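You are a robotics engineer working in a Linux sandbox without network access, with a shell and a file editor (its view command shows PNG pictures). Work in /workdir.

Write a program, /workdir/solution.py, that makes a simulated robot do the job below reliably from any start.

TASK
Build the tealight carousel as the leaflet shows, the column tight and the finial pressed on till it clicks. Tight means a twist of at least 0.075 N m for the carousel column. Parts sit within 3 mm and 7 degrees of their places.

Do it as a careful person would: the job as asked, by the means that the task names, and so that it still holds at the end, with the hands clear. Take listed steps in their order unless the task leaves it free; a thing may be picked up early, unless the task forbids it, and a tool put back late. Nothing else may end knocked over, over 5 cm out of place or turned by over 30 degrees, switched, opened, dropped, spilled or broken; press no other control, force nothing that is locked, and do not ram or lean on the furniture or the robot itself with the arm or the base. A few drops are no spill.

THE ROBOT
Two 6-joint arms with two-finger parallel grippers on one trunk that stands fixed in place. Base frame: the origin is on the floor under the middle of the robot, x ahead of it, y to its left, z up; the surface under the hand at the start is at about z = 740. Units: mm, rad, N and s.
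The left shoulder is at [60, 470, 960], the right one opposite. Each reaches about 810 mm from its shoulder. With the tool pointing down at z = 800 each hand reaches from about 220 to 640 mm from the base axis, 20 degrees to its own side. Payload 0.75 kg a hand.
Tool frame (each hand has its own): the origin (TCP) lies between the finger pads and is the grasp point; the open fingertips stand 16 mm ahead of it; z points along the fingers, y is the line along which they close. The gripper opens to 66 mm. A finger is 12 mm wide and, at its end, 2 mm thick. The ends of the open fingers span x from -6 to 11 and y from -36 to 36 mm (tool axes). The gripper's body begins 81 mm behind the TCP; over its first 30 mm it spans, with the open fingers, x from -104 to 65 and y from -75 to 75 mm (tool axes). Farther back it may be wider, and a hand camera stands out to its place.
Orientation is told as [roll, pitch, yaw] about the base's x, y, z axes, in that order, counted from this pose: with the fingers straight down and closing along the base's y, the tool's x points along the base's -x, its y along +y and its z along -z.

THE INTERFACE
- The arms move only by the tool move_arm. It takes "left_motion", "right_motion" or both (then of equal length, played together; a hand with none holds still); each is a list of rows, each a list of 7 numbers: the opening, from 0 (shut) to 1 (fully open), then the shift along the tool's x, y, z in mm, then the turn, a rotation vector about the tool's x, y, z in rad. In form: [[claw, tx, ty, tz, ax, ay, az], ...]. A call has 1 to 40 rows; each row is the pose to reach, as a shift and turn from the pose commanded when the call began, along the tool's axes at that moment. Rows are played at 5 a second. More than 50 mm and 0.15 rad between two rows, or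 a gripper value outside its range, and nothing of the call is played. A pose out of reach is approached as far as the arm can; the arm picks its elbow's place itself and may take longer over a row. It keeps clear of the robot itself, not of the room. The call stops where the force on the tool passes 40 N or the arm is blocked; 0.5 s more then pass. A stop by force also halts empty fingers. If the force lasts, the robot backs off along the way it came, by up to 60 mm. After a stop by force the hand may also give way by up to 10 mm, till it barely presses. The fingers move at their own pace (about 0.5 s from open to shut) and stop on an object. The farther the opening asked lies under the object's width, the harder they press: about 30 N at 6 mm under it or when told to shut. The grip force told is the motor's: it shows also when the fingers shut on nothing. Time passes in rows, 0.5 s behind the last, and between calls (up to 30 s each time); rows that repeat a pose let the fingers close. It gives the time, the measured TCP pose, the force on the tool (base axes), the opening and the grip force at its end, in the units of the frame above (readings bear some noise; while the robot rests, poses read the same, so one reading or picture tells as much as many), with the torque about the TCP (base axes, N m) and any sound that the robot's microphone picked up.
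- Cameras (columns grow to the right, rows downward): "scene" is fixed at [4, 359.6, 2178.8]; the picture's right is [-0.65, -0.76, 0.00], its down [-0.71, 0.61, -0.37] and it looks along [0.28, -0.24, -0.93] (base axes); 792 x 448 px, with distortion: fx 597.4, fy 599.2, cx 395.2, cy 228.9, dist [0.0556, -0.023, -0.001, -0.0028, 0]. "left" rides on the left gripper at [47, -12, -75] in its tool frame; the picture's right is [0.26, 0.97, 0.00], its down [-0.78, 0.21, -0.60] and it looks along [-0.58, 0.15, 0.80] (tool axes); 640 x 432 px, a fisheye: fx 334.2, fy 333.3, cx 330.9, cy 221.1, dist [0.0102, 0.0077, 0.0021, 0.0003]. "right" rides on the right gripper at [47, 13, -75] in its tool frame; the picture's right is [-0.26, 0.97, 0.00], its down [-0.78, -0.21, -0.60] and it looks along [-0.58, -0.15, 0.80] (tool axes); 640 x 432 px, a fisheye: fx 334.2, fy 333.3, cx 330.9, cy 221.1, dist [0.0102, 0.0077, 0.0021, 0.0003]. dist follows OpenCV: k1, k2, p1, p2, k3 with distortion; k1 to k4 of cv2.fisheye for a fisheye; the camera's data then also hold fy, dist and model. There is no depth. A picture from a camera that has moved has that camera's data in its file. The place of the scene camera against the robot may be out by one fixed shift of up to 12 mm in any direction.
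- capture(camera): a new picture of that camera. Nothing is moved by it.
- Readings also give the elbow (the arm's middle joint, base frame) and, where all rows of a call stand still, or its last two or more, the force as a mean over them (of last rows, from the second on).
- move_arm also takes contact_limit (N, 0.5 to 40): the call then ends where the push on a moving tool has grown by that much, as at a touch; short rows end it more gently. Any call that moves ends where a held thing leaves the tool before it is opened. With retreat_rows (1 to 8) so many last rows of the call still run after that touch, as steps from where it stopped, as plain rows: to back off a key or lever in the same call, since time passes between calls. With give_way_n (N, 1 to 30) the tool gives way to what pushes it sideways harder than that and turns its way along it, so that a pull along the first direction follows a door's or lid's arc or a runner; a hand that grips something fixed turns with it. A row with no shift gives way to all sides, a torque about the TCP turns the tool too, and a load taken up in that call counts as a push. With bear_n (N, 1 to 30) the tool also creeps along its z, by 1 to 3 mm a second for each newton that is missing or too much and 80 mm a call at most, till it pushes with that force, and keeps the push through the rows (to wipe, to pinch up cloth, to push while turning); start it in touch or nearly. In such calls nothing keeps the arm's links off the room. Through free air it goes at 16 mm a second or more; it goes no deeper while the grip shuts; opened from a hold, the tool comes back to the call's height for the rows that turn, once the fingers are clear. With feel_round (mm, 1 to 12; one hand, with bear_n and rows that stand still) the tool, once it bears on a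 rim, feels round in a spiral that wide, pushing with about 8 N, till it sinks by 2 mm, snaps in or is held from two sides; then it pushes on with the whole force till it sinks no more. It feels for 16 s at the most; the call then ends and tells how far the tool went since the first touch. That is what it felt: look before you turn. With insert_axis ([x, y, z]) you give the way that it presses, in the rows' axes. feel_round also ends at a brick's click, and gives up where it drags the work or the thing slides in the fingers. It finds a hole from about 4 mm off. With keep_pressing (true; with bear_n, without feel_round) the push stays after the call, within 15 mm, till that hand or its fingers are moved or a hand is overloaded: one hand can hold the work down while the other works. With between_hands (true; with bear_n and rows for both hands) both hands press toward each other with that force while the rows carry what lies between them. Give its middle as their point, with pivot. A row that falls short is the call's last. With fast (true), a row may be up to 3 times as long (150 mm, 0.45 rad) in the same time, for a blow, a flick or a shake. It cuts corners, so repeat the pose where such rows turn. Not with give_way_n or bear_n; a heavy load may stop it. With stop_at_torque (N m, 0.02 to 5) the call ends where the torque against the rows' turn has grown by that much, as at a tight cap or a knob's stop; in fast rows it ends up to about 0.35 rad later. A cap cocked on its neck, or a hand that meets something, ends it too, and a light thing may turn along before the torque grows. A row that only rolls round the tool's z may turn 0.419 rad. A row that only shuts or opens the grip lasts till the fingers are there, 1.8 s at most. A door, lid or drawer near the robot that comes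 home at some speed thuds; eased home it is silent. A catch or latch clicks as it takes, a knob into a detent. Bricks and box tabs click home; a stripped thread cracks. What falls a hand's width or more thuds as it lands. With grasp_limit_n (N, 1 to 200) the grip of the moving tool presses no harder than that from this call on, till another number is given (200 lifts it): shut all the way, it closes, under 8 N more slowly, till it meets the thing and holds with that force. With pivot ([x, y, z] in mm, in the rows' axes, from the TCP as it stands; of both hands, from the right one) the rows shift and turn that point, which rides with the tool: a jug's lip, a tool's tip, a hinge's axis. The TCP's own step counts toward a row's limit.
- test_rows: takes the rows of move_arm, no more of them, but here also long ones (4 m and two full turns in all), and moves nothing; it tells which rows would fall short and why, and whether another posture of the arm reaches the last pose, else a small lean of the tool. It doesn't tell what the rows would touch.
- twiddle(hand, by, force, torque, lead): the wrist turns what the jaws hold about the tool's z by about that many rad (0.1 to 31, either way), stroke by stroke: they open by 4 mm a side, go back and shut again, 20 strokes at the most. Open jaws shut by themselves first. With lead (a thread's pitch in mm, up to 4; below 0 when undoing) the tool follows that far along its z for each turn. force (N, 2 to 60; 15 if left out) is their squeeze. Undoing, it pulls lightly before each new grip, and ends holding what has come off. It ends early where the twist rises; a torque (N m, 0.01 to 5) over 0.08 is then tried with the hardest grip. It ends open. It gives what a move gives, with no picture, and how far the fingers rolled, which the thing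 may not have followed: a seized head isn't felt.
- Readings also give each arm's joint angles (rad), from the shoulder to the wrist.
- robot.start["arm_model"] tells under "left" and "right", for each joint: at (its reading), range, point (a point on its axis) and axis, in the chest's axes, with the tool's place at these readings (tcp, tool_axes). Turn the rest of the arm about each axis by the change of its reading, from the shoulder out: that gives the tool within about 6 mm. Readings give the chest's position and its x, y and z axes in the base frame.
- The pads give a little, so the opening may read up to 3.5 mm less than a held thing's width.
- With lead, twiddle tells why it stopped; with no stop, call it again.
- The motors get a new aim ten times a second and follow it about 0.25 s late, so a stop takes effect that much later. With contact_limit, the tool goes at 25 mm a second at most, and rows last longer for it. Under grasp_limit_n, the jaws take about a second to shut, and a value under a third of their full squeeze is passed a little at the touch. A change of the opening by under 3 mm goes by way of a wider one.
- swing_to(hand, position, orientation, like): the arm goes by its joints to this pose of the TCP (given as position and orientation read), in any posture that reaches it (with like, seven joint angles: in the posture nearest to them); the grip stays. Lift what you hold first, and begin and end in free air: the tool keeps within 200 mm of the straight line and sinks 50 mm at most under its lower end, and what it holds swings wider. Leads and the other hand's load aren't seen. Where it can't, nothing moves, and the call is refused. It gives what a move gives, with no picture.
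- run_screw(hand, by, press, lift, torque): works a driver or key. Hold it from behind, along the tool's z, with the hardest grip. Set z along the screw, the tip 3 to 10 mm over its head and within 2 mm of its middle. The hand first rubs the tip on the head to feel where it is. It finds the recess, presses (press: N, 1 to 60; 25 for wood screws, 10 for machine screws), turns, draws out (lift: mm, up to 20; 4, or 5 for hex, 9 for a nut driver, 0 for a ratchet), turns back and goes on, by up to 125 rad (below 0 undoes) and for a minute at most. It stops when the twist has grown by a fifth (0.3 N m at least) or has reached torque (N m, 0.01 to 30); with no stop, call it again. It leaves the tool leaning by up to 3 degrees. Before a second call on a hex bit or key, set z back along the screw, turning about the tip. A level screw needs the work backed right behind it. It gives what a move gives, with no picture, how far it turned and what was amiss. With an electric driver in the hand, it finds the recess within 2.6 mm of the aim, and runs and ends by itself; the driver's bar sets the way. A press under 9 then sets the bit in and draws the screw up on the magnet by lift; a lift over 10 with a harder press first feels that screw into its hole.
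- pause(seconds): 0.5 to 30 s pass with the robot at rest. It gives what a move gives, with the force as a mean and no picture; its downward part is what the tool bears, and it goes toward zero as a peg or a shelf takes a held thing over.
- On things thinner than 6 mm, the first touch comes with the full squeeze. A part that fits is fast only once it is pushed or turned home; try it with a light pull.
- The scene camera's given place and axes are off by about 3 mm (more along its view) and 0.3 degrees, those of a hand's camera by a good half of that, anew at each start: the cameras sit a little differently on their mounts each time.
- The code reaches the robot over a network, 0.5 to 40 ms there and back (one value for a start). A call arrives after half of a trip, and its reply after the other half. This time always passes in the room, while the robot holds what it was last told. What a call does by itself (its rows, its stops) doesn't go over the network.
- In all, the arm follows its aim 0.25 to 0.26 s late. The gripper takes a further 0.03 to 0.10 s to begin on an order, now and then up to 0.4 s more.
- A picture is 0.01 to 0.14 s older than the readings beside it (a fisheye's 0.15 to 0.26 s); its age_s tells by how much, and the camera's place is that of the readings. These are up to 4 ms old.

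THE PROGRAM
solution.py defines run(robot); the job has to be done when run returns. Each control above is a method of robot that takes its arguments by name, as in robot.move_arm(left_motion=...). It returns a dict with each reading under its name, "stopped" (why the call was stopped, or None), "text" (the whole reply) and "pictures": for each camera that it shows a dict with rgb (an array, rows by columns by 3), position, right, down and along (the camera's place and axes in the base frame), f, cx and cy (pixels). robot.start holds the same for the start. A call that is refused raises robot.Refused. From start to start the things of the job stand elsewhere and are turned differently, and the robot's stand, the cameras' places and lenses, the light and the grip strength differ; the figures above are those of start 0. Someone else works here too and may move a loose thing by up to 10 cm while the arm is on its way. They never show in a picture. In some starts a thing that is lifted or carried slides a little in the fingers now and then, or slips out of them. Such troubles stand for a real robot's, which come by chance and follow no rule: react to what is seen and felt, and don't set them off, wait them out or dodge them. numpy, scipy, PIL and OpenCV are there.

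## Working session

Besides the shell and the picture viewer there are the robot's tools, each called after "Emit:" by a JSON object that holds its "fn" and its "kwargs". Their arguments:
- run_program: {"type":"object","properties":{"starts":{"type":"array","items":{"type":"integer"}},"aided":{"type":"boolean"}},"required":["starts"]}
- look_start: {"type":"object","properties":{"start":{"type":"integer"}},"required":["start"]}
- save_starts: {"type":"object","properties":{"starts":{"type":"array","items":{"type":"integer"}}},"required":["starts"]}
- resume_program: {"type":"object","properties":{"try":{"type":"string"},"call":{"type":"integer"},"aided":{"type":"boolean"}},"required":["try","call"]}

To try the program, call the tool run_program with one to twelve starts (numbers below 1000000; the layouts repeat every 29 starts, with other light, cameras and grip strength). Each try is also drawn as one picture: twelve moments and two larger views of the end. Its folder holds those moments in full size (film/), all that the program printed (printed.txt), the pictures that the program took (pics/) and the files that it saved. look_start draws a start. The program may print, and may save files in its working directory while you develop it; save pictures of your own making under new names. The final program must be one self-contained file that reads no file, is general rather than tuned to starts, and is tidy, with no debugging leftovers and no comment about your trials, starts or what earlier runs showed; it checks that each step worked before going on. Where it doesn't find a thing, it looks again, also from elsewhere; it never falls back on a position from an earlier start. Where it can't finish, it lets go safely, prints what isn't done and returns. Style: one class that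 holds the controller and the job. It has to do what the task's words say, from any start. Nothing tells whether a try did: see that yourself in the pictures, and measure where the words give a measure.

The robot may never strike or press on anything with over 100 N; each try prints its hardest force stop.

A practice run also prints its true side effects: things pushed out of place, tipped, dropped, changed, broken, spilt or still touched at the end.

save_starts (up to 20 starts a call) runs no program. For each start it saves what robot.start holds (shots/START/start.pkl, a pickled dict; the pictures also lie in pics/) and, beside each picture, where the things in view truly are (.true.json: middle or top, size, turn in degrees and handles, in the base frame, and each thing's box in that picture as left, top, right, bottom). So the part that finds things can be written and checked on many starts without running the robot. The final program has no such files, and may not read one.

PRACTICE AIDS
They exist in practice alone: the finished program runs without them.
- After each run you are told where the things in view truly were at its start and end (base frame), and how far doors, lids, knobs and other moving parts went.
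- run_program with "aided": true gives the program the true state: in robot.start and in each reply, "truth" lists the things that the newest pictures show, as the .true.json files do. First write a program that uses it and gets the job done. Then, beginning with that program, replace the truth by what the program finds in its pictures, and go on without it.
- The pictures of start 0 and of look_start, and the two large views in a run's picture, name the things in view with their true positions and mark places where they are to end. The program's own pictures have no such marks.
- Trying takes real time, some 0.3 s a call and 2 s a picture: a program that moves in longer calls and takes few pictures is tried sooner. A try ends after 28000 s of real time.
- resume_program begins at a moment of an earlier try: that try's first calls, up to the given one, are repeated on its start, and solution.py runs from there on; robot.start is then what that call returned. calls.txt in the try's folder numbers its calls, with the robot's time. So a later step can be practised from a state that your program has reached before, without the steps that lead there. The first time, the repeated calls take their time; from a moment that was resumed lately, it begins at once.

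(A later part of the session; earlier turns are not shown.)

```bash
cd /workdir && ls runs | tail -12 && ls runs/041_start1019 && head -c 1500 runs/041_start1019/play.txt && grep -n "STROKE\|TWIST\|SHOULDER_STEP\|^ROLL\|SPANNER" src/*.py
```

```text
040_start86
040_start87
041_start1015
041_start1016
041_start1017
041_start1018
041_start1019
041_start1020
041_start1021
041_start1022
041_start1023
041_start1024
__pycache__
calls.txt
film
film.png
log.txt
m0.pkl
m1.pkl
m10.pkl
m11.pkl
m12.pkl
m13.pkl
m14.pkl
m15.pkl
m16.pkl
m17.pkl
m18.pkl
m19.pkl
m2.pkl
m20.pkl
m21.pkl
m22.pkl
m23.pkl
m3.pkl
m4.pkl
m5.pkl
m6.pkl
m7.pkl
m8.pkl
m9.pkl
o000.jpg
o001.jpg
o002.jpg
o003.jpg
o004.jpg
o005.jpg
o006.jpg
o007.jpg
o008.jpg
o009.jpg
o010.jpg
o011.jpg
o012.jpg
o013.jpg
o014.jpg
o015.jpg
o016.jpg
o017.jpg
o018.jpg
o019.jpg
o020.jpg
o021.jpg
o022.jpg
o023.jpg
o024.jpg
o025.jpg
o026.jpg
o027.jpg
o028.jpg
o029.jpg
o030.jpg
o031.jpg
o032.jpg
o033.jpg
o034.jpg
o035.jpg
o036.jpg
o037.jpg
o038.jpg
o039.jpg
o040.jpg
o041.jpg
o042.jpg
o043.jpg
o044.jpg
o045.jpg
o046.jpg
o047.jpg
o048.jpg
o049.jpg
o050.jpg
o051.jpg
o052.jpg
o053.jpg
o054.jpg
o055.jpg
o056.jpg
o057.jpg
o058.jpg
o059.jpg
o060.jpg
o061.jpg
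o062.jpg
o063.jpg
o064.jpg
o065.jpg
o066.jpg
o067.jpg
o068.jpg
o069.jpg
o070.jpg
o071.jpg
o072.jpg
o073.jpg
o074.jpg
o075.jpg
o076.jpg
o077.jpg
o078.jpg
o079.jpg
o080.jpg
o081.jpg
o082.jpg
o083.jpg
o084.jpg
o085.jpg
o086.jpg
o087.jpg
o088.jpg
o089.jpg
o090.jpg
o091.jpg
o092.jpg
o093.jpg
o094.jpg
o095.jpg
o096.jpg
o097.jpg
o098.jpg
o099.jpg
o100.jpg
o101.jpg
o102.jpg
o103.jpg
o104.jpg
o105.jpg
o106.jpg
o107.jpg
o108.jpg
o109.jpg
o110.jpg
o111.jpg
o112.jpg
o113.jpg
o114.jpg
o115.jpg
o116.jpg
o117.jpg
o118.jpg
o119.jpg
o120.jpg
o121.jpg
o122.jpg
o123.jpg
o124.jpg
o125.jpg
o126.jpg
o127.jpg
o128.jpg
o129.jpg
o130.jpg
o131.jpg
o132.jpg
o133.jpg
o134.jpg
o135.jpg
o136.jpg
o137.jpg
o138.jpg
o139.jpg
o140.jpg
o141.jpg
o142.jpg
o143.jpg
o144.jpg
o145.jpg
o146.jpg
o147.jpg
o148.jpg
o149.jpg
o150.jpg
o151.jpg
o152.jpg
o153.jpg
o154.jpg
o155.jpg
o156.jpg
o157.jpg
o158.jpg
o159.jpg
o160.jpg
o161.jpg
o162.jpg
o163.jpg
o164.jpg
o165.jpg
o166.jpg
o167.jpg
o168.jpg
o169.jpg
o170.jpg
o171.jpg
o172.jpg
o173.jpg
o174.jpg
o175.jpg
o176.jpg
o177.jpg
o178.jpg
o179.jpg
o180.jpg
o181.jpg
o182.jpg
o183.jpg
o184.jpg
o185.jpg
o186.jpg
o187.jpg
o188.jpg
o189.jpg
o190.jpg
o191.jpg
o192.jpg
o193.jpg
o194.jpg
o195.jpg
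pics
play.txt
printed.txt
sol.py
solution.py
survey.pkl
v0005.pkl
v0008.pkl
v0010.pkl
v0012.pkl
v0014.pkl
v0016.pkl
v0019.pkl
v0023.pkl
v0025.pkl
v0027.pkl
v0029.pkl
v0031.pkl
v0033.pkl
v0036.pkl
v0038.pkl
v0040.pkl
v0043.pkl
v0046.pkl
v0048.pkl
v0059.pkl
v0066.pkl
v0069.pkl
v0072.pkl
v0075.pkl
v0080.pkl
v0083.pkl
v0100.pkl
v0103.pkl
v0111.pkl
v0113.pkl
v0119.pkl
v0129.pkl
v0132.pkl
v0142.pkl
v0144.pkl
v0150.pkl
v0161.pkl
v0163.pkl
v0174.pkl
v0176.pkl
v0182.pkl
v0192.pkl
v0194.pkl
v0205.pkl
v0207.pkl
v0213.pkl
v0223.pkl
v0225.pkl
v0236.pkl
v0238.pkl
v0244.pkl
v0254.pkl
v0258.pkl
v0362.pkl
v0366.pkl
v0376.pkl
v0378.pkl
v0387.pkl
v0406.pkl
v0409.pkl
v0417.pkl
v0419.pkl
v0422.pkl
v0436.pkl
v0438.pkl
v0448.pkl
v0451.pkl
v0457.pkl
v0469.pkl
v0471.pkl
v0486.pkl
v0488.pkl
v0493.pkl
v0505.pkl
v0507.pkl
v0519.pkl
v0521.pkl
v0525.pkl
v0540.pkl
v0543.pkl
v0553.pkl
v0555.pkl
v0558.pkl
v0571.pkl
v0574.pkl
v0582.pkl
v0584.pkl
v0588.pkl
v0600.pkl
v0603.pkl
v0612.pkl
v0614.pkl
v0618.pkl
v0630.pkl
v0632.pkl
v0642.pkl
v0649.pkl
v0651.pkl
v0654.pkl
v0668.pkl
v0670.pkl
v0675.pkl
v0687.pkl
v0691.pkl
v0702.pkl
v0711.pkl
v0713.pkl
v0715.pkl
v0726.pkl
v0729.pkl
v0735.pkl
v0746.pkl
v0749.pkl
v0763.pkl
v0770.pkl
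v0772.pkl
v0774.pkl
v0787.pkl
v0789.pkl
v0792.pkl
v0804.pkl
v0806.pkl
v0816.pkl
v0818.pkl
v0822.pkl
v0830.pkl
v0833.pkl
v0837.pkl
v0840.pkl
4 l 1 11 -0.3065 0.4879 1.2377 -0.0004 1.4232 0.2196 0.0009 -0.0200 -0.0187 0.0004 0.0012 -0.0016 525.8 322.5 950.9 -6.9 3.1 -1.7 66.1
7 l 1 25 -0.9112 0.6141 1.2250 0.7567 1.1347 1.6201 0.0006 -0.0219 -0.0091 0.0079 -0.0036 -0.0008 506.2 97.5 949.4 -1.0 1.5 0.1 66.1
9 l 1 17 -0.4551 0.3548 1.4442 -0.0610 1.3680 1.0760 -0.0013 -0.0233 -0.0047 -0.0000 -0.0012 -0.0002 464.6 264.6 952.6 -0.6 -1.2 -0.7 66.1
11 l 1 9 -0.0581 0.3800 1.3838 0.2072 1.3656 1.6774 -0.0060 -0.0275 -0.0019 0.0026 -0.0033 -0.0025 531.8 487.0 965.3 1.6 0.5 -1.3 66.1
13 l 1 9 -0.5778 0.0006 1.9786 0.4464 1.3914 1.0643 0.0052 -0.0111 -0.0073 0.0045 0.0015 0.0020 365.5 377.2 966.6 3.6 -2.4 0.5 66.1
15 l 1 9 -1.2319 0.3463 1.6611 0.6266 1.5804 0.9227 0.0003 -0.0134 -0.0083 0.0034 -0.0028 -0.0014 297.9 161.8 951.5 -1.7 4.2 0.0 66.1
18 l 1 39 -0.4429 0.5608 1.3217 -0.8971 1.2310 -1.5108 -0.0011 -0.0253 -0.0047 -0.0036 0.0055 0.0008 470.1 114.0 948.7 4.6 -2.1 0.3 66.1
20 l 1 18 -0.0794 -0.4039 2.1736 -0.0624 1.3957 -0.1157 0.0104 -0.0101 -0.0115 -0.0029 0.0076 0.0091 291.0 447.9 999.1 -0.2 -1.1 0.5 66.1
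22 r 1 28 0.4844 0.4407 1.3602 -0.4943 1.0920 -1.9604 -0.0012 -0.0200 -0.0109 -0.0053 0.0027 0.0011 566.7 -298.4 964.4 2.4 0.5 -0.3 66.1
24 r 1 9 0.9225 0.6111 1.2252 -0.7570 1.0972 -1.6066 -0.0045 -0.0290 0.0040 -0.0054 -0.0043 0.0041 506.3 -82.6 949.0 3.5 6.2 0.7 66.1
26 r 1 19 0.5018 0.2940 1.5312 0.0660 1.2953 -0.7624 0.0026 -0.0200 -0.0078 0.0008 -0.0015 0.0034 445.2 -244.2 952.5 1.6 0.2 -1.0 66.1
28 r 1 9 0.src/a_head.py:44:ROLL = np.eye(6)[5]
src/b4_reach.py:14:SHOULDER_STEP = np.eye(6)[1]
src/b4_reach.py:104:SPANNER = Record(pose=frame(DOWN, [0, 0, 48]), width=25.0, least=21.0, approach=APPROACH)
src/b4_reach.py:106:STROKE, TWIST = 1.5 * np.pi, .15
src/c_ctrl.py:199:        by_shoulder = self.arms[hand].q - height / self.lever(hand) * SHOULDER_STEP
src/d_plan.py:55:            return ([(lift, [q - lift * SHOULDER_STEP]) for lift in (0, .06, .12, .2, .3, .45)]
src/d_plan.py:56:                    + [(.5, [q + step, q + step - .3 * SHOULDER_STEP]) for step in SIDE_STEPS])
src/f_job.py:183:        grasps, options = turns(8) @ SPANNER.pose, []
src/f_job.py:186:            options += zip(costs + 20 * (q[:, 5] + STROKE / 2) ** 2, [hand] * 8, grasps)
src/f_job.py:190:        self.close_in(Record(hand=hand, thing=column, grasp=SPANNER, held_at=held_at, opening=44.0))
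src/f_job.py:197:        self.tight = twist >= TWIST
src/f_job.py:206:            if not self.holds(hand, SPANNER):
src/f_job.py:208:            pressed = start + (.018 + .005 * max(stroke - 4, 0)) * SHOULDER_STEP
src/f_job.py:209:            for turn in np.linspace(0, STROKE, 17)[1:]:
src/f_job.py:214:                if twist >= TWIST:
src/f_job.py:216:            self.play(hand, [start + STROKE * ROLL])
```

```bash
cd /workdir && cat full.py && cat src/c_ctrl.py
```

```text
import sys; sys.path.insert(0,'/workdir')
from exp import *
def run(robot):
    s=Exp(robot); s.guard(s.work)


class CarouselBuilder:
    """The controller of the two arms, and the job."""

    def __init__(self, robot):
        self.robot, self.mat, self.leaflet = robot, None, None
        self.things, self.setbacks, self.nudged_rotors = [], [], set()
        self.tight = self.clicked = False
        self.arms = {h: Record(errors=np.zeros(len(ARM_SPREAD)), covariance=np.diag(ARM_SPREAD ** 2), sightings=0,
                               mount=MOUNT[h], gain=np.ones(3, np.float32), q=None, claw=1.0, trim=np.zeros(6),
                               load=None, grasp=None, grip=None, seen_at=np.inf) for h in HANDS}
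        self.take(robot.start)
        for hand, arm in self.arms.items():
            view = make_view(robot.start['pictures'][hand])
            view.width = arm.width
            arm.mount = mount_from_fingers([view], hand)
            arm.errors[21:24] = (arm.mount - MOUNT[hand])[:3, 3]
            self.guess_aim(hand)

    # ------------------------------------------------------- readings and poses
    def take(self, reply):
        """Notes the readings of a reply."""
        self.reply = reply
        self.clicked = self.clicked or 'snap' in str(reply.get('heard'))
        for hand, arm in self.arms.items():
            pose = frame(Rotation.from_euler('xyz', reply[hand + '_orientation']).as_matrix() @ DOWN,
                         reply[hand + '_position'])
            told = np.delete(reply[hand + '_joint angles'], 2) * np.where([1, 0, 0, 1, 0, 1], -SIDE[hand], 1)
            q = arm_joints(hand, pose, told)
            q = told if q is None else q
            if arm.q is not None:
                kept = np.ones(len(ARM_SPREAD))
                kept[PLAY] = np.exp(-np.abs(q - arm.q) / .1)
                arm.errors = arm.errors * kept
                arm.covariance = arm.covariance * np.outer(kept, kept) + np.diag((1 - kept ** 2) * ARM_SPREAD ** 2)
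            arm.q, arm.width = q, reply[hand + '_gripper_width']
            arm.force = np.array(reply[hand + '_contact_force'])
        return reply

    def tool(self, hand, q=None):
        """The tool's true pose, now or at the joint readings q."""
        arm = self.arms[hand]
        return camera_pose(hand, arm.q if q is None else q, arm.errors) @ inverse(arm.mount)

    def joints_for(self, hand, pose, near=None):
        """The joint readings at which the tool truly has this pose, None out of reach."""
        q = arm_joints(hand, pose, near)
        if q is None:
            q = arm_joints(hand, nudged(pose, np.r_[20 * unit(SHOULDER[hand] - pose[:3, 3]), 0, 0, 0]), near)
        for _ in range(3):
            if q is None:
                break
            q = arm_joints(hand, nudged(arm_pose(hand, q), difference(pose, self.tool(hand, q))), q)
        return q

    def find_mat(self):
        """Finds the middle of the mat with the scene camera, and so the racks and, roughly, the leaflet."""
        for _ in range(3):
            scene = make_view(self.robot.capture(camera='scene')['pictures']['scene'])
            mask = cv2.morphologyEx(mat_pixels(scene.rgb).astype(np.uint8), cv2.MORPH_OPEN, np.ones((5, 5)))
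            if mask.sum() > 2000:
                break
        else:
            raise Trouble('the mat is not found')
        points = on_level(scene, np.argwhere(mask)[:, ::-1], MAT_Z)[:, :2]
        points = points[(np.abs(points - np.median(points, 0)) < 2 * MAT_HALF).all(1)]
        self.mat = np.percentile(points, [.3, 99.7], axis=0).mean(0)
        self.leaflet = shift(*(self.mat + [220, 0]), TABLE_Z)
        self.things = [Record(kind=kind, pose=shift(*(self.mat + [x, y]), MAT_Z), hand=None, fitted=False)
                       for kind, x, y in RACKS]

    def look(self, hand):
        """A picture with its true pose."""
        arm, other = self.arms[hand], OTHER[hand]
        time.sleep(PICTURE_AGE)
        view = make_view(self.robot.capture(camera=hand)['pictures'][hand])
        view.hand, view.width, view.q = hand, arm.width, arm.q
        view.screens = hand_parts(other, self.tool(other), self.arms[other].width)
        self.locate(view)
        return view

    def locate(self, view):
        """Works out where a picture was taken. What the mat's grid shows also corrects the arm's model."""
        hand, arm = view.hand, self.arms[view.hand]
        view.pose = expected = camera_pose(hand, view.q, arm.errors)
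        found = pose_from_grid(view, self.mat, arm.sightings < 4) or pose_from_grid(view, self.mat, True)
        view.on_grid = False
        if found:
            view.pose, covariance = found
            if not arm.sightings:
                view.pose[:2, 3] += cell_from_outline([view], self.mat)
            slopes = np.array([difference(camera_pose(hand, view.q, arm.errors + step), expected)
                               for step in np.diag(ARM_SPREAD / 10)]).T / (ARM_SPREAD / 10)
            miss = difference(view.pose, expected)
            spread = slopes @ arm.covariance @ slopes.T + covariance + np.diag([.15] * 3 + [.0007] * 3) ** 2
            if miss @ np.linalg.solve(spread, miss) < 400:
                gain = arm.covariance @ slopes.T @ inverse(spread)
                arm.errors = arm.errors + gain @ miss
                arm.covariance = arm.covariance - gain @ spread @ gain.T
                arm.sightings += 1
                view.on_grid = True
        if not view.on_grid or np.trace(covariance[:3, :3]) > .3:
            view.pose = camera_pose(hand, view.q, arm.errors)
        view.tool = view.pose @ inverse(arm.mount)
        view.screens = hand_parts(hand, view.tool, view.width)[:2] + view.screens[-3:]
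        arm.gain = label_colours(view, self.mat, arm.gain)

    # ------------------------------------------------------------------ moving
    @staticmethod
    def friction(hand, q):
        """How far each joint's aim has to lead for the joint to slide."""
        return STICTION[0] + STICTION[1] * np.abs(weight_torques(hand, q))

    def resting_aim(self, hand, q, push=0.0):
        """The joint aims that hold the arm at q; push, -1 to 1, takes up each joint's friction."""
        return q + SAG[0] + SAG[1] * weight_torques(hand, q) + push * self.friction(hand, q)

    def guess_aim(self, hand):
        """Stands in for the arm's aim after a call that has changed it by itself."""
        arm = self.arms[hand]
        arm.aim, arm.push, arm.aim_known = self.resting_aim(hand, arm.q), np.zeros(6), False

    def play(self, hand, aims):
        """Sends the arm through joint aims, a row each. Tells whether all were played."""
        arm = self.arms[hand]
        corners, aims = [arm.aim] + list(aims), []
        for a, b in zip(corners, corners[1:]):
            step = difference(arm_pose(hand, b), arm_pose(hand, a))
            angle = max(np.linalg.norm(step[3:]), np.abs(b - a).max())
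            count = int(max(np.linalg.norm(step[:3]) / 47, angle / .14)) + 1
            aims += list(np.linspace(a, b, count + 1)[1:])
        while aims:
            rows, back = [], inverse(arm_pose(hand, arm.aim))
            for aim in aims[:40]:
                step = back @ arm_pose(hand, aim)
                turn = turn_of(step[:3, :3])
                if np.linalg.norm(turn) > 2 and rows:
                    break
                rows.append([float(v) for v in (arm.claw, *step[:3, 3], *turn)])
            reply = self.take(self.robot.move_arm(**{hand + '_motion': rows}))
            arm.aim, aims = aims[len(rows) - 1], aims[len(rows):]
            if reply['stopped'] or np.linalg.norm(arm_pose(hand, arm.aim)[:3, 3] - reply[hand + '_position']) > 55:
                self.guess_aim(hand)
                return False
        return True

    def swing(self, hand, q):
        """Goes through free air to the joint readings q, after which the arm's aim is known."""
        arm = self.arms[hand]
        aim = self.resting_aim(hand, q)
        pose = arm_pose(hand, aim)
        like = np.insert(q * np.where([1, 0, 0, 1, 0, 1], -SIDE[hand], 1), 2, 0)
        self.take(self.robot.swing_to(
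            hand=hand, position=pose[:3, 3].tolist(), like=like.tolist(),
            orientation=Rotation.from_matrix(pose[:3, :3] @ DOWN).as_euler('xyz').tolist()))
        arm.aim, arm.push, arm.aim_known = aim, np.zeros(6), True

    def follow(self, hand, path, pace=35.0):
        """Follows a list of joint readings at pace mm a row, making up for sag and friction."""
        arm = self.arms[hand]
        corners, rows = [arm.q] + list(path), []
        for a, b in zip(corners, corners[1:]):
            poses = [arm_pose(hand, a + (b - a) * t) for t in np.linspace(0, 1, 5)]
            steps = np.array([difference(p, o) for o, p in zip(poses, poses[1:])])
            rows.append(4 * max(np.linalg.norm(steps[:, :3], axis=1).max() / pace, 1e-6,
                                np.linalg.norm(steps[:, 3:], axis=1).max() / min(.105, pace / 200)))
        times = np.r_[0, np.cumsum(rows)]
        samples = np.linspace(0, times[-1], int(np.ceil(times[-1])) + 1)
        track = np.array([np.interp(samples, times, joint) for joint in np.array(corners).T]).T
        pushes = np.clip(np.diff(track, axis=0) * min(len(track) - 1, 4) / .002, -1, 1)
        aims = [self.resting_aim(hand, q, push) for q, push in zip(track[1:], pushes)]
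        arm.push, arm.trim = np.zeros(6), arm.trim * np.exp(-np.abs(track[-1] - arm.q).max())
        return self.play(hand, aims + [aims[-1], self.resting_aim(hand, track[-1])])

    def line(self, hand, pose, start=None):
        """Joint readings along the straight way to a true pose, None where it is out of reach."""
        q = self.arms[hand].q if start is None else start
        origin = self.tool(hand, q)
        step = difference(pose, origin)
        count = int(max(np.linalg.norm(step[:3]) / 15, np.linalg.norm(step[3:]) / .15)) + 1
        path = []
        for i in range(count):
            q = self.joints_for(hand, nudged(origin, step * (i + 1) / count), q)
            if q is None or np.any(q < JOINT_LOW + .03) or np.any(q > JOINT_HIGH - .03):
                return None
            path.append(q)
        return path

    def move(self, hand, pose, pace=20.0):
        """Goes straight to a true pose."""
        path = self.line(hand, pose)
        if path is None:
            raise Trouble('a place is out of reach')
        return self.follow(hand, path, pace)

    def rise(self, hand, height, pace=10.0):
        """Lifts a hand straight up, or by its shoulder alone where that is out of reach."""
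        by_shoulder = self.arms[hand].q - height / self.lever(hand) * SHOULDER_STEP
        self.follow(hand, self.line(hand, shift(z=height) @ self.tool(hand)) or [by_shoulder], pace)

    def lever(self, hand):
        """How far the tool is out from its shoulder."""
        return np.linalg.norm((self.tool(hand)[:3, 3] - SHOULDER[hand])[:2])

    def calm(self, hand):
        """The joint readings without the wrist's tremor, which scatters it about its aim."""
        arm = self.arms[hand]
        return np.r_[arm.q[:3], (arm.q + arm.aim - self.resting_aim(hand, arm.q) - arm.trim)[3:]]

    def miss(self, hand, pose, point, axis, q=None):
        """What the tool's point lacks to be as in pose: along axis, and sideways."""
        lack = carry(pose, point) - carry(self.tool(hand, q), point)
        return lack @ axis, lack - axis * (lack @ axis)

    def creep(self, hand, pose, point, axis, ahead, free=True):
        """A small step: ahead mm along axis, and sideways to where the tool's point is in pose.
        Waist and elbow stick most, so they rest unless the step needs them."""
        arm, q = self.arms[hand], self.calm(hand)
        _, joints, axes = arm_chain(hand, q)
        moves = np.c_[np.cross(axes, carry(arm_pose(hand, q), point) - joints), axes].T
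        task, step = np.vstack([moves[:3], 200 * axis @ moves[3:]]), np.zeros(6)
        step[NIMBLE] = np.linalg.solve(task[:, NIMBLE], np.r_[ahead * axis, 0])
        if np.linalg.norm(moves[3:] @ step) > .0025 * abs(ahead):
            step = np.linalg.solve(moves, np.r_[ahead * axis, 0, 0, 0])
        task[:3] -= np.outer(axis, axis @ task[:3])
        wanted = np.r_[self.miss(hand, pose, point, axis, q)[1],
                       200 * difference(pose, self.tool(hand, q))[3:] @ axis]
        step[3:] += np.linalg.lstsq(task[:, 3:], wanted, rcond=None)[0]
        push = np.sign(step) * (np.abs(step) > .0005) * [1, 1, 1, 0, 0, 0]
        push[1] = push[1] or arm.push[1]
        start = np.where((push == arm.push) & ((push != 0) | (not free)), arm.aim,
                         self.resting_aim(hand, q, .8 * push) + arm.trim)
        rows = int(abs(ahead) / 4) + 1
        arm.push = push
        # The arm ignores turns under 10 mrad; a small roll there and back makes it heed them.
        aims = [start + step * (i + 1) / rows + .025 * ROLL for i in range(rows)]
        played = self.play(hand, aims + [start + step])
        if free and played:
            arm.trim[3:5] += .2 * (self.calm(hand) - arm.q)[3:5]
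        return played

    def settle(self, hand, pose, point, axis, tries=4):
        """Comes along axis till the tool's point is as in pose, or till something is in the way."""
        for count in range(tries):
            ahead, sideways = self.miss(hand, pose, point, axis)
            centred = np.linalg.norm(self.miss(hand, pose, point, axis, self.calm(hand))[1]) < .5
            if count and ahead > 3.5 and self.leaning(hand) > BLOCKED:
                return
            if np.linalg.norm(sideways) > 4 or np.linalg.norm(difference(pose, self.tool(hand))[3:]) > .04:
                self.move(hand, nudged(pose, np.r_[-axis * np.clip(ahead, 0, 4), 0, 0, 0]), 8)
            elif count and centred and -2.5 < ahead < 1.2:
                return
            else:
                step = 0 if -2.5 < ahead < .8 else ahead - .4 - .2 * max(ahead - 3, 0)
                self.creep(hand, pose, point, axis, step)

    def relax(self, hand):
        """Lets the arm rest where it is."""
        arm = self.arms[hand]
        arm.push = np.zeros(6)
        self.play(hand, [self.resting_aim(hand, arm.q)])

    def leaning(self, hand):
        """By how many mm the shoulder's aim lies deeper than is needed to go down in free air."""
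        arm = self.arms[hand]
        return (arm.aim - self.resting_aim(hand, arm.q, 1.0))[1] * self.lever(hand)

    def set_claw(self, hand, width):
        """Opens or shuts the fingers to a width in mm."""
        arm = self.arms[hand]
        arm.claw = float(np.clip(width / FULL_OPENING, 0, 1))
        self.take(self.robot.move_arm(**{hand + '_motion': [[arm.claw, 0, 0, 0, 0, 0, 0]] * 2}))
```

```bash
cd /workdir && cat exp.py && for r in runs/041_start*; do echo $r; grep -n -i "twist\|screw\|tight" $r/log.txt | head -5 | cut -c1-600; done
```

```text
import sys; sys.path.insert(0,'.')
import importlib.util,shutil,os,pickle,time,traceback
shutil.copy('/workdir/sol.py','sol.py')
import sol
from sol import *
sys.path.append('/workdir')
from kin import dump_views
import vw
np.set_printoptions(precision=1,suppress=True,linewidth=170)
D=np.array([1,1,1,57.3,57.3,57.3])
class Count:
    def __init__(s,robot,n=0): s.r=robot; s.n=n; s.start=robot.start; s.Refused=robot.Refused; s.log=None
    def __getattr__(s,name):
        def f(**k):
            s.n+=1; r=getattr(s.r,name)(**k)
            x={a:b for a,b in r.items() if b and not isinstance(b,list) and not a.startswith(('left','right','time','text','chest','pictures','truth','stops so'))}
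            if name not in('move_arm','capture','swing_to') or k.get('bear_n'): x['text']=' | '.join(l for l in r['text'].split('\n') if not l.startswith(('left_','right_','chest','time')))
            if x: print('   !!',s.n,name,x,file=s.log,flush=True)
            return r
        return f
class Exp(CarouselBuilder):
    n=0; nm=0
    def __init__(s,robot):
        s.open(robot,0); super().__init__(s.robot)
    def open(s,robot,n): s.log=open('log.txt','w'); s.robot=Count(robot,n); s.robot.log=s.log; s.kept=[]
    def say(s,*a): print('%d/%.0fs'%(s.robot.n,s.reply['time_s']),*a,file=s.log,flush=True)
    def shot(s,v,tag,*pairs,P=None,half=45):
        im,pr=vw.aimed(v,carry(v.tool,[8,0,22]) if P is None else P,half,360)
        for k,(sh,p) in enumerate(pairs):
            for u in pr(carry(p,sh.points[visible_edges(v,sh,p,[q for q in pairs if q[0] is not sh])])): cv2.circle(im,(int(u[0]*16),int(u[1]*16)),10,[(0,0,255),(255,0,0),(0,255,0)][k%3],-1,cv2.LINE_AA,4)
        cv2.putText(im,'%d %s'%(s.n,tag),(3,14),0,.5,(255,255,0)); cv2.imwrite('o%03d.jpg'%s.n,im[:,:,::-1]); s.n+=1; return '[o%d]'%(s.n-1)
    def mark(s,name):
        s.say('MARK m%d'%s.nm,name); s.nm+=1
        pickle.dump(dict({k:v for k,v in vars(s).items() if k not in('robot','reply','log','kept')},calls0=s.robot.n),open('m%d.pkl'%(s.nm-1),'wb'))
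    @classmethod
    def load(c,robot,f):
        s=c.__new__(c); d=pickle.load(open('/workdir/runs/'+f+'.pkl','rb')); s.open(robot,d['calls0']); s.clicked=False; vars(s).update(d); [vars(a).setdefault('seen_at',np.inf) for a in s.arms.values()]; s.n=0; s.take(robot.start); [setattr(t,'pose',frame(axes_from(*t.pose[:3,:3].T),t.pose[:3,3])) for t in s.things]; return s
    def look(s,h):
        v=super().look(h); s.last=None; v.call=s.robot.n
        if not v.on_grid: s.say('  (off grid)')
        dump_views([v],'v%04d.pkl'%s.robot.n,mat=s.mat,things=s.things,arms=s.arms); return v
    def survey(s,earlier=()):
        V=super().survey(earlier); s.say('survey',''.join('x' if v.on_grid else '.' for v in V))
        if not os.path.exists('survey.pkl'): dump_views(V,'survey.pkl',mat=s.mat,arms=None)
        return V
    def find(s,kind,views,centre=None,radius=None,fallen=False):
        r=super().find(kind,views,centre,radius,fallen)
        if centre is not None or not r or r.trust<.6:
            s.say(' find',kind,len(views),r and '%.2f %s %s'%(r.trust,r.pose[:3,3].round(),Rotation.from_matrix(r.pose[:3,:3]).as_euler('xyz',True).round()),r and s.shot(s.views_of(views,r.pose[:3,3])[0],'find',(SHAPES[kind],r.pose),P=carry(r.pose,SHAPES[kind].middle),half=max(SHAPES[kind].radius*1.2,35)))
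        return r
    def spy(s,f,*a):
        seen=[]; j=sol.judge
        def g(*a,**k): seen.append(j(*a,**k)); return seen[-1]
        sol.judge=g
        try: return f(*a),seen
        finally: sol.judge=j
    def confirm(s,t,v,*a):
        p=t.pose; ok,seen=s.spy(super().confirm,t,v,*a); r=max(seen,key=lambda r:r.trust); sh=SHAPES[t.kind]; held=s.arms[v.hand].load
        o=s.shot(v,t.kind,(sh,r.pose),*([(SHAPES[held.kind],v.tool@s.arms[v.hand].grip)] if held else []),P=None if held and t.kind!='base' else carry(r.pose,sh.middle),half=max(sh.radius*1.2,35) if not held or t.kind=='base' else 45)
        s.say('  see',t.kind,'' if ok else 'NO',difference(r.pose,p)*D,'t%.2f a%.2f s%.2f n%d'%(r.trust,r.agreement,r.share,r.count),o); return ok
    def confirm_load(s,h,v):
        a=s.arms[h]; g=a.grip; ok,seen=s.spy(super().confirm_load,h,v); r=max(seen,key=lambda r:r.trust)
        s.say('  grip','' if ok else 'NO',difference(a.grip,g)*D,'t%.2f a%.2f s%.2f n%d w%.1f'%(r.trust,r.agreement,r.share,r.count,a.width),len(seen),s.shot(v,'held',(SHAPES[a.load.kind],v.tool@a.grip if ok else r.pose),half=60 if a.load.kind in('vane','column','deck') else 40)); return ok
    def see_rotor(s,t,v):
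        p=t.pose; r=super().see_rotor(t,v); a=difference(t.pose,p)[5]*57.3
        if abs(a)>3: s.say('  turned',t.kind,'%.0f'%a)
        return r
    def check_seat(s,t,V,*a):
        if not V: s.say('  SIDE LOOK',t.kind); return super().check_seat(t,V,*a)
        r=judge(t.kind,t.pose,V,s.screens(t),SEATED); sh=SHAPES[t.kind]
        s.say('  SEAT',t.kind,difference(r.pose,t.pose)*D,'t%.2f a%.2f s%.2f n%d'%(r.trust,r.agreement,r.share,r.count),s.shot(V[-1],'seat',(sh,r.pose),P=carry(r.pose,sh.middle),half=max(sh.radius*1.2,35)))
        return super().check_seat(t,V,*a)
    def close_in(s,p):
        s.say('PICK',p.thing.kind,p.hand,'lean %.0f w%.0f cost %.1f open %.0f'%(np.degrees(np.arccos(np.clip(-p.grasp.pose[2,2],-1,1))),p.grasp.width,getattr(p,'cost',0),p.opening),p.thing.pose[:3,3].round(),'roll %.0f'%np.degrees(np.arctan2(p.thing.pose[2,1],p.thing.pose[2,2])),'relay' if getattr(getattr(p,'use',0),'landings',None) else '')
        super().close_in(p); s.say('  at',difference(s.tool(p.hand),p.thing.pose@p.held_at)*D)
    def settle(s,h,pose,point,axis,*a):
        n=s.robot.n; r=super().settle(h,pose,point,axis,*a); al,sd=s.miss(h,pose,point,axis); s.say('   settle',s.robot.n-n,'%.1f %.1f'%(al,np.linalg.norm(sd)),'turn',(difference(pose,s.tool(h))*D)[3:],'trim',s.arms[h].trim[3:5]*1000); return r
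    def press_down(s,*a):
        s.trace=[]; r=super().press_down(*a); s.say('  pressed left %.1f'%r,' '.join(s.trace)); s.trace=None; return r
    def creep(s,h,pose,point,axis,ahead,*a,**k):
        r=super().creep(h,pose,point,axis,ahead,*a,**k)
        if getattr(s,'trace',None) is not None: al,sd=s.miss(h,pose,point,axis); s.trace.append('%.1f(%.1f;%.0f)'%(al,np.linalg.norm(sd),s.leaning(h)))
        return r
    def play(s,h,aims):
        r=super().play(h,aims); a=s.arms[h]
        with open('play.txt','a') as f: print(s.robot.n,h[0],int(r),len(aims),*['%.4f'%x for x in (*a.q,*(a.aim-a.q))],*['%.1f'%x for x in (*s.tool(h)[:3,3],*a.force,a.width)],file=f)
        return r
    def inspect(s):
        r,seen=s.spy(super().inspect); T=[t for t in s.things if t.fitted and t.kind in SEATS]
        s.say('INSPECT',' '.join('%s:t%.0f,n%d,z%.1f,r%.0f'%(t.kind[:2],100*x.trust,x.count,(x.pose-t.pose)[2,3],np.degrees(np.linalg.norm(difference(x.pose,t.pose)[3:5]))) for t,x in zip(T,seen[-len(T):]))); return r
    def advance(s,a): s.mark('%s try %d'%(s.undone()[:1],a)); return super().advance(a)
    def screw(s,h):
        r=super().screw(h); s.say('  screw',r,'q6 %.2f'%s.arms[h].q[5],s.arms[h].force); return r
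    def note(s,t): s.say('TROUBLE',repr(t))
    def lay_down(s,h,*a): s.say(' lay down'); return super().lay_down(h,*a)
    def build(s):
        try: super().build()
        except Exception: traceback.print_exc(file=s.log); raise
    def guard(s,f):
        try: f()
        except Exception: traceback.print_exc(file=s.log); print(traceback.format_exc().split('\n')[-2])
        if s.robot.start.get('truth'):
            tr={}
            for c in ('left','right','scene'): tr.update({(t['name'],round(t['centre'][0]),round(t['centre'][1])):t for t in s.robot.r.capture(camera=c)['truth']})
            pickle.dump(tr,open('truth_end.pkl','wb')); print('tilts',' '.join('%s:%s'%(t['name'].split()[-1][:3],t.get('tilt',0)) for t in tr.values() if t.get('tilt')))
        print('end',s.robot.n,'%.0fs'%s.reply['time_s'],'cpu %.0f'%time.process_time(),{k:len(s.parts(k,True)) for k in KIT if s.parts(k,True)})
runs/041_start1015
92:219/332s MARK m6 ['tightening'] try 0
98:322/474s   screw 0.36 q6 -1.90 [-4.   5.7  2.4]
runs/041_start1016
110:268/408s MARK m6 ['tightening'] try 0
116:368/551s   screw 0.26 q6 -1.91 [-3.7 -5.4  1.5]
runs/041_start1017
102:265/440s MARK m6 ['tightening'] try 0
108:361/574s   screw 0.41 q6 2.71 [1.2 2.  2.3]
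runs/041_start1018
108:253/394s MARK m6 ['tightening'] try 0
114:347/529s   screw 0.32999999999999996 q6 2.14 [0.  0.1 0.4]
runs/041_start1019
101:254/413s MARK m7 ['tightening'] try 0
107:358/562s   screw 0.15 q6 -2.09 [-1.2 -2.5  0.3]
runs/041_start1020
103:257/422s MARK m6 ['tightening'] try 0
109:270/445s MARK m7 ['tightening'] try 1
115:375/582s   screw 0.30000000000000004 q6 -1.83 [-4.9  7.7  0.7]
runs/041_start1021
84:208/318s MARK m6 ['tightening'] try 0
90:310/460s   screw 0.24 q6 -1.69 [-5.3  8.7  1.2]
runs/041_start1022
100:254/402s MARK m6 ['tightening'] try 0
106:357/547s   screw 0.31 q6 -2.09 [-2.6  2.5  3.4]
runs/041_start1023
84:195/289s MARK m6 ['tightening'] try 0
90:296/433s   screw 0.30000000000000004 q6 -2.05 [0.2 0.4 2.9]
runs/041_start1024
97:225/352s MARK m7 ['tightening'] try 0
103:331/499s   screw 0.31000000000000005 q6 -1.88 [-4.2 -5.   2.4]
```

```bash
cd /workdir && cat src/e_hand.py
```

```text
    # ----------------------------------------------------------------- handling
    def lose(self, thing, why):
        """Looks for a thing that is not where it was believed to be, and ends the step."""
        if thing.kind == 'base' and thing.fitted:
            self.find_carousel()
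        else:
            self.search(self.forget(thing))
        raise Trouble(why)

    def close_in(self, pick):
        """Brings the open fingers round a thing, after a look at whether it is still there."""
        hand, thing, arm = pick.hand, pick.thing, self.arms[pick.hand]
        arm.claw = pick.opening / FULL_OPENING
        planned = thing.pose @ pick.held_at
        self.travel(hand, planned @ shift(z=-pick.grasp.approach))
        if thing.fitted:
            self.see_carousel(self.look(hand))
        elif not self.confirm(thing, self.look(hand)):
            self.lose(thing, f'the {thing.kind} is no longer there')
        pose = thing.pose @ pick.held_at
        if np.linalg.norm(difference(pose, planned) * [1, 1, 1, 40, 40, 40]) > 8:
            raise Trouble(f'the {thing.kind} has moved')
        nearby = pose @ shift(z=24 - pick.grasp.approach)
        self.move(hand, nearby @ shift(z=-5), 12)
        self.settle(hand, nearby, TIP, pose[:3, 2])
        self.settle(hand, pose, TIP, pose[:3, 2], 7)
        if np.linalg.norm(carry(pose, TIP) - carry(self.tool(hand), TIP)) > 3.5:
            self.back_off(hand, pick.grasp.approach)
            raise Trouble(f'the fingers do not get round the {thing.kind}')

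    def grab(self, pick):
        """Takes hold of a thing."""
        if pick is None:
            raise Trouble('a thing cannot be grasped')
        hand, thing, arm = pick.hand, pick.thing, self.arms[pick.hand]
        self.close_in(pick)
        self.set_claw(hand, 0)
        if not self.holds(hand, pick.grasp):
            self.set_claw(hand, pick.opening)
            self.back_off(hand, pick.grasp.approach)
            self.lose(thing, f'the fingers missed the {thing.kind}')
        seen = inverse(self.tool(hand)) @ thing.pose @ pick.held_at
        pinched = carry(seen, TIP - 4 * UP) * [1, 0, 1]
        arm.grip = about(TIP - 4 * UP, rot_y(turn_of(seen[:3, :3])[1])[None], pinched)[0] @ inverse(pick.held_at)
        arm.grip = arm.grip @ pick.grasp.pose @ inverse(pick.grasp.held)
        arm.load, arm.grasp, arm.seen_at, thing.hand = thing, pick.grasp, np.inf, hand

    def holds(self, hand, grasp):
        """Whether the shut fingers stand as far apart as a grasp needs."""
        return grasp.least < self.arms[hand].width < grasp.width + 2.5

    def lift(self, hand):
        """Lifts what a hand has taken and looks how it lies in the fingers."""
        load, height = self.pose_of(self.arms[hand].load), 28.0
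        for column in self.parts('column', True):
            if np.linalg.norm((load - column.pose)[:2, 3]) < 45:
                height = max(height, (column.pose - load)[2, 3] + PIN_TOP + 20)
        self.rise(hand, height)
        self.check_load(hand)

    def check_load(self, hand):
        """A picture that shows a hand's load in its fingers."""
        arm = self.arms[hand]
        if self.holds(hand, arm.grasp):
            view = self.look(hand)
            if self.confirm_load(hand, view):
                return view
            raise Trouble(f'the {arm.load.kind} has shifted in the fingers')
        raise Trouble(f'the {arm.load.kind} has slipped')

    def back_off(self, hand, distance):
        """Draws a hand back along its fingers as far as it reaches, and upward from there."""
        for share in (1, .6, .3, 0):
            path = self.line(hand, self.tool(hand) @ shift(z=-distance * share))
            if path:
                self.follow(hand, path, 10)
                break
        if share < 1:
            self.rise(hand, distance * (1 - share))

    def release(self, hand):
        """Opens the fingers as far as there is room and draws them away."""
        arm = self.arms[hand]
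        thing = arm.load
        self.relax(hand)
        thing.pose = self.pose_of(thing)
        opening = self.opening_for(hand, self.tool(hand), arm.grasp.width,
                                   near(self.obstacles(), thing.pose, 250))[1]
        arm.load = thing.hand = None
        self.set_claw(hand, min(opening, arm.grasp.width + 14))
        self.back_off(hand, arm.grasp.approach)

    def lay_down(self, hand, landings):
        """Lays a hand's load down for the best of the landings, or else as it is held, and looks how it lies."""
        arm = self.arms[hand]
        thing, points = arm.load, self.obstacles()
        as_held = Record(rests=[resting(thing.kind, self.pose_of(thing)[:3, :3])], poses=landings[0].poses,
                         later=min(np.min(landing.later) for landing in landings) + 45)
        _, goal = min((self.best_release(hand, thing.kind, arm.grip, arm.width, landing, points)
                       for landing in landings + [as_held]), key=lambda option: option[0])
        if goal is None:
            raise Trouble(f'there is no place for the {thing.kind}')
        pose = goal @ inverse(arm.grip)
        self.travel(hand, shift(z=25) @ pose)
        self.move(hand, shift(z=-1) @ pose, 5)
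        self.release(hand)
        self.search(self.forget(thing))

    def seat_of(self, thing):
        """The free seat in whose opening a part stands so deep that it may be fast, or None."""
        if thing.kind not in SEATS or not self.parts(SEATS[thing.kind].host, True):
            return None
        goals = self.free_seats(thing.kind)
        offs = np.array([difference(self.pose_of(thing), goal) for goal in goals])
        gaps = np.linalg.norm(offs * [1, 1, 0, 12, 12, 12], axis=1)
        inside = gaps.min() < 5 and -6 < offs[gaps.argmin(), 2] < SEATS[thing.kind].entry - 5
        return goals[gaps.argmin()] if inside else None

    def press_down(self, hand, goal, more_force):
        """Lowers a hand's load into the opening of its seat, towards the pose goal, till the arm
        leans on it. On the opening's rim it feels around. Gives what the load then lacks to be in."""
        arm = self.arms[hand]
        seat, offsets = SEATS[arm.load.kind], list(SPIRAL)
        pose, point = goal @ inverse(arm.grip), carry(arm.grip, seat.point)
        self.nudged_rotors = set(ROTORS)
        for _ in range(40):
            left, sideways = self.miss(hand, pose, point, -UP)
            inside, bearing = left < seat.entry - 3, self.leaning(hand) > seat.force + more_force
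            home = left < -3 or inside and (bearing or seat.clicks and self.clicked)
            if home or bearing and (not offsets or left > seat.entry + 4):
                break
            aim = shift(*-sideways) @ pose if inside else shift(*offsets.pop(0)) @ pose if bearing else pose
            step = 0 if bearing else np.clip(left, 2.5, 8) if inside and self.leaning(hand) < 1 else 2.5
            if not self.creep(hand, aim, point, -UP, step, free=left > seat.entry + 2):
                break
        return self.miss(hand, pose, point, -UP)[0]

    def fit(self, hand):
        """Puts a hand's load in its place in the carousel and keeps holding it there. Gives that place."""
        arm = self.arms[hand]
        kind, seat = arm.load.kind, SEATS[arm.load.kind]
        host, place = self.parts(seat.host)[0], None
        self.clicked = self.clicked and not seat.clicks

        def tool(height):
            return shift(z=height) @ host.pose @ place @ inverse(arm.grip)

        def come_to(height):
            self.move(hand, tool(height + 3), 6)
            self.settle(hand, tool(height), carry(arm.grip, seat.point), -UP)

        def miss():
            return self.miss(hand, tool(0), carry(arm.grip, seat.point), -UP)

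        def look_again():
            """Looks at load and host; the other hand looks at a host that may have turned unseen."""
            blocked = self.leaning(hand) > BLOCKED
            if blocked:
                self.rise(hand, 15)
            view = self.check_load(hand)
            self.see_carousel(view)
            if host.kind in ROTORS:
                self.see_rotor(host, view)
                if blocked or host.kind in self.nudged_rotors:
                    self.check_seat(host, [])
                    self.nudged_rotors.discard(host.kind)

        for attempt in range(8):
            if place is None or np.linalg.norm(miss()[1]) > 12:
                cost, goal = self.best_seat(hand, kind, arm.grip, arm.width, self.obstacles())
                if cost > 45:
                    raise Trouble(f'the {kind} cannot be fitted as it is held')
                place = inverse(host.pose) @ goal
                self.travel(hand, tool(seat.over + 18))
            else:
                if miss()[0] > seat.over + 8 > seat.entry + 8:
                    come_to(seat.over + 4)
                come_to(seat.entry + 4.5)
            look_again()
            if miss()[0] < seat.entry + 10 and np.linalg.norm(miss()[1]) < 3:
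                left = self.press_down(hand, host.pose @ place, attempt / 2)
                if self.clicked if seat.clicks else left < seat.slack:
                    return host.pose @ place
                self.relax(hand)
                if left < seat.entry - 3 and not seat.clicks:
                    self.check_load(hand)
                    if self.seat_of(arm.load) is not None:
                        return host.pose @ place
                self.rise(hand, max(seat.entry + 10 - miss()[0], 6), 6)
        raise Trouble(f'the {kind} does not go in')
```

```bash
cd /workdir && sed -n 330,360p runs/041_start1019/calls.txt | cut -c1-200; awk '$1>=262 && $1<=360 {print $1, $10, $16, $17,$18,$19, $22,$23}' runs/041_start1019/play.txt | tail -62
```

```text
330 520.5 s move_arm
331 521.6 s move_arm
332 525.0 s move_arm
333 528.3 s move_arm
334 530.0 s move_arm
335 531.1 s move_arm
336 532.2 s move_arm
337 533.4 s move_arm
338 534.5 s move_arm
339 535.6 s move_arm
340 536.7 s move_arm
341 537.9 s move_arm
342 539.0 s move_arm
343 540.1 s move_arm
344 541.2 s move_arm
345 542.4 s move_arm
346 543.5 s move_arm
347 544.6 s move_arm
348 545.7 s move_arm
349 546.8 s move_arm
350 548.0 s move_arm
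351 549.1 s move_arm
352 549.8 s move_arm
353 550.9 s move_arm
354 554.2 s move_arm
355 557.6 s move_arm
356 559.3 s move_arm
357 561.0 s move_arm
358 562.1 s move_arm
359 562.9 s move_arm
360 564.0 s move_arm
282 1.4464 0.0090 413.5 -11.5 817.6 1.4 24.0
283 1.7439 0.0061 413.7 -11.4 817.5 1.3 24.0
284 2.0295 0.0150 414.1 -11.1 817.4 1.9 24.0
285 2.3293 0.0097 414.4 -11.0 817.2 6.6 24.0
286 2.3306 0.0084 414.1 -12.5 817.6 0.1 24.0
290 -2.3684 -0.0049 413.2 -12.9 817.0 -1.2 44.1
292 -2.0849 0.0060 413.3 -13.3 816.9 3.0 24.0
293 -1.7903 0.0060 413.4 -13.0 816.7 7.7 24.0
294 -1.4954 0.0056 413.4 -13.0 816.7 2.2 24.0
295 -1.2059 0.0107 413.5 -12.9 816.6 3.9 24.0
296 -0.9091 0.0084 413.6 -12.7 816.6 3.6 24.0
297 -0.6129 0.0067 413.7 -12.7 816.6 5.9 24.0
298 -0.3156 0.0039 413.9 -12.6 816.4 4.2 24.0
299 -0.0254 0.0083 413.9 -12.7 816.3 2.7 24.0
300 0.2694 0.0080 414.2 -12.6 816.2 3.0 24.0
301 0.5636 0.0083 414.3 -12.7 816.2 2.8 23.9
302 0.8593 0.0071 414.7 -12.8 816.1 3.3 23.9
303 1.1515 0.0095 414.9 -12.9 816.1 3.3 23.9
304 1.4471 0.0084 414.9 -13.1 816.0 1.6 23.9
305 1.7450 0.0050 414.9 -13.2 815.9 4.6 23.9
306 2.0356 0.0089 414.7 -13.3 816.0 4.4 23.9
307 2.3274 0.0117 414.6 -13.4 815.9 3.8 23.9
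308 2.3304 0.0087 414.6 -13.4 816.0 -0.5 23.9
312 -2.3664 -0.0069 413.0 -13.5 816.9 -1.2 44.2
314 -2.0906 0.0118 413.3 -12.8 816.7 5.3 23.9
315 -1.7920 0.0077 413.3 -12.6 816.7 4.2 23.9
316 -1.5014 0.0117 413.4 -12.3 816.6 3.3 23.9
317 -1.2023 0.0071 413.6 -12.1 816.6 3.7 23.9
318 -0.9105 0.0097 413.9 -11.9 816.5 5.2 23.9
319 -0.6167 0.0105 414.1 -12.0 816.4 2.0 23.8
320 -0.3219 0.0102 414.1 -12.3 816.3 2.2 23.8
321 -0.0237 0.0065 414.8 -12.2 816.3 2.6 23.8
322 0.2682 0.0092 415.1 -12.3 816.3 2.5 23.8
323 0.5660 0.0059 415.2 -12.6 816.2 4.5 23.8
324 0.8576 0.0088 415.2 -12.9 816.2 1.9 23.8
325 1.1485 0.0124 415.3 -13.1 816.1 4.5 23.8
326 1.4441 0.0114 415.3 -13.4 816.0 5.1 23.8
327 1.7412 0.0088 415.1 -13.6 815.9 4.9 23.8
328 2.0297 0.0149 414.9 -13.7 816.0 3.1 23.8
329 2.3263 0.0127 414.8 -13.9 815.9 3.3 23.8
330 2.3280 0.0111 414.8 -13.9 816.0 2.0 23.8
334 -2.3613 -0.0120 413.8 -14.5 815.8 -2.2 44.1
336 -2.0894 0.0106 413.4 -13.3 815.9 1.3 24.1
337 -1.7934 0.0091 413.5 -13.0 815.8 4.2 24.1
338 -1.4956 0.0058 413.7 -12.8 815.7 2.8 24.1
339 -1.2070 0.0118 413.8 -12.8 815.7 -0.4 24.1
340 -0.9065 0.0057 414.0 -12.5 815.6 4.3 24.1
341 -0.6112 0.0050 414.3 -12.2 815.3 4.8 23.8
342 -0.3192 0.0075 414.6 -12.4 815.3 3.7 23.8
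343 -0.0268 0.0096 414.6 -12.4 815.2 2.4 23.8
344 0.2690 0.0083 414.9 -12.5 815.2 0.0 23.8
345 0.5657 0.0062 415.1 -12.7 815.0 3.5 23.8
346 0.8504 0.0160 415.2 -12.9 814.9 1.2 24.0
347 1.1493 0.0116 415.3 -13.1 814.9 3.7 24.0
348 1.4462 0.0093 415.2 -13.4 814.8 0.5 24.0
349 1.7371 0.0129 415.0 -13.6 814.9 1.1 24.0
350 2.0389 0.0056 414.9 -13.7 814.7 2.3 24.0
351 2.3256 0.0134 414.6 -14.0 814.6 4.0 24.0
352 2.3328 0.0063 414.6 -13.9 814.9 0.4 24.0
356 -2.3629 -0.0104 414.2 -13.6 814.4 -1.7 44.1
358 -2.0935 0.0147 411.0 -12.5 814.3 0.3 23.7
359 -2.0934 -0.0001 411.0 -12.4 814.3 -0.7 23.7
```

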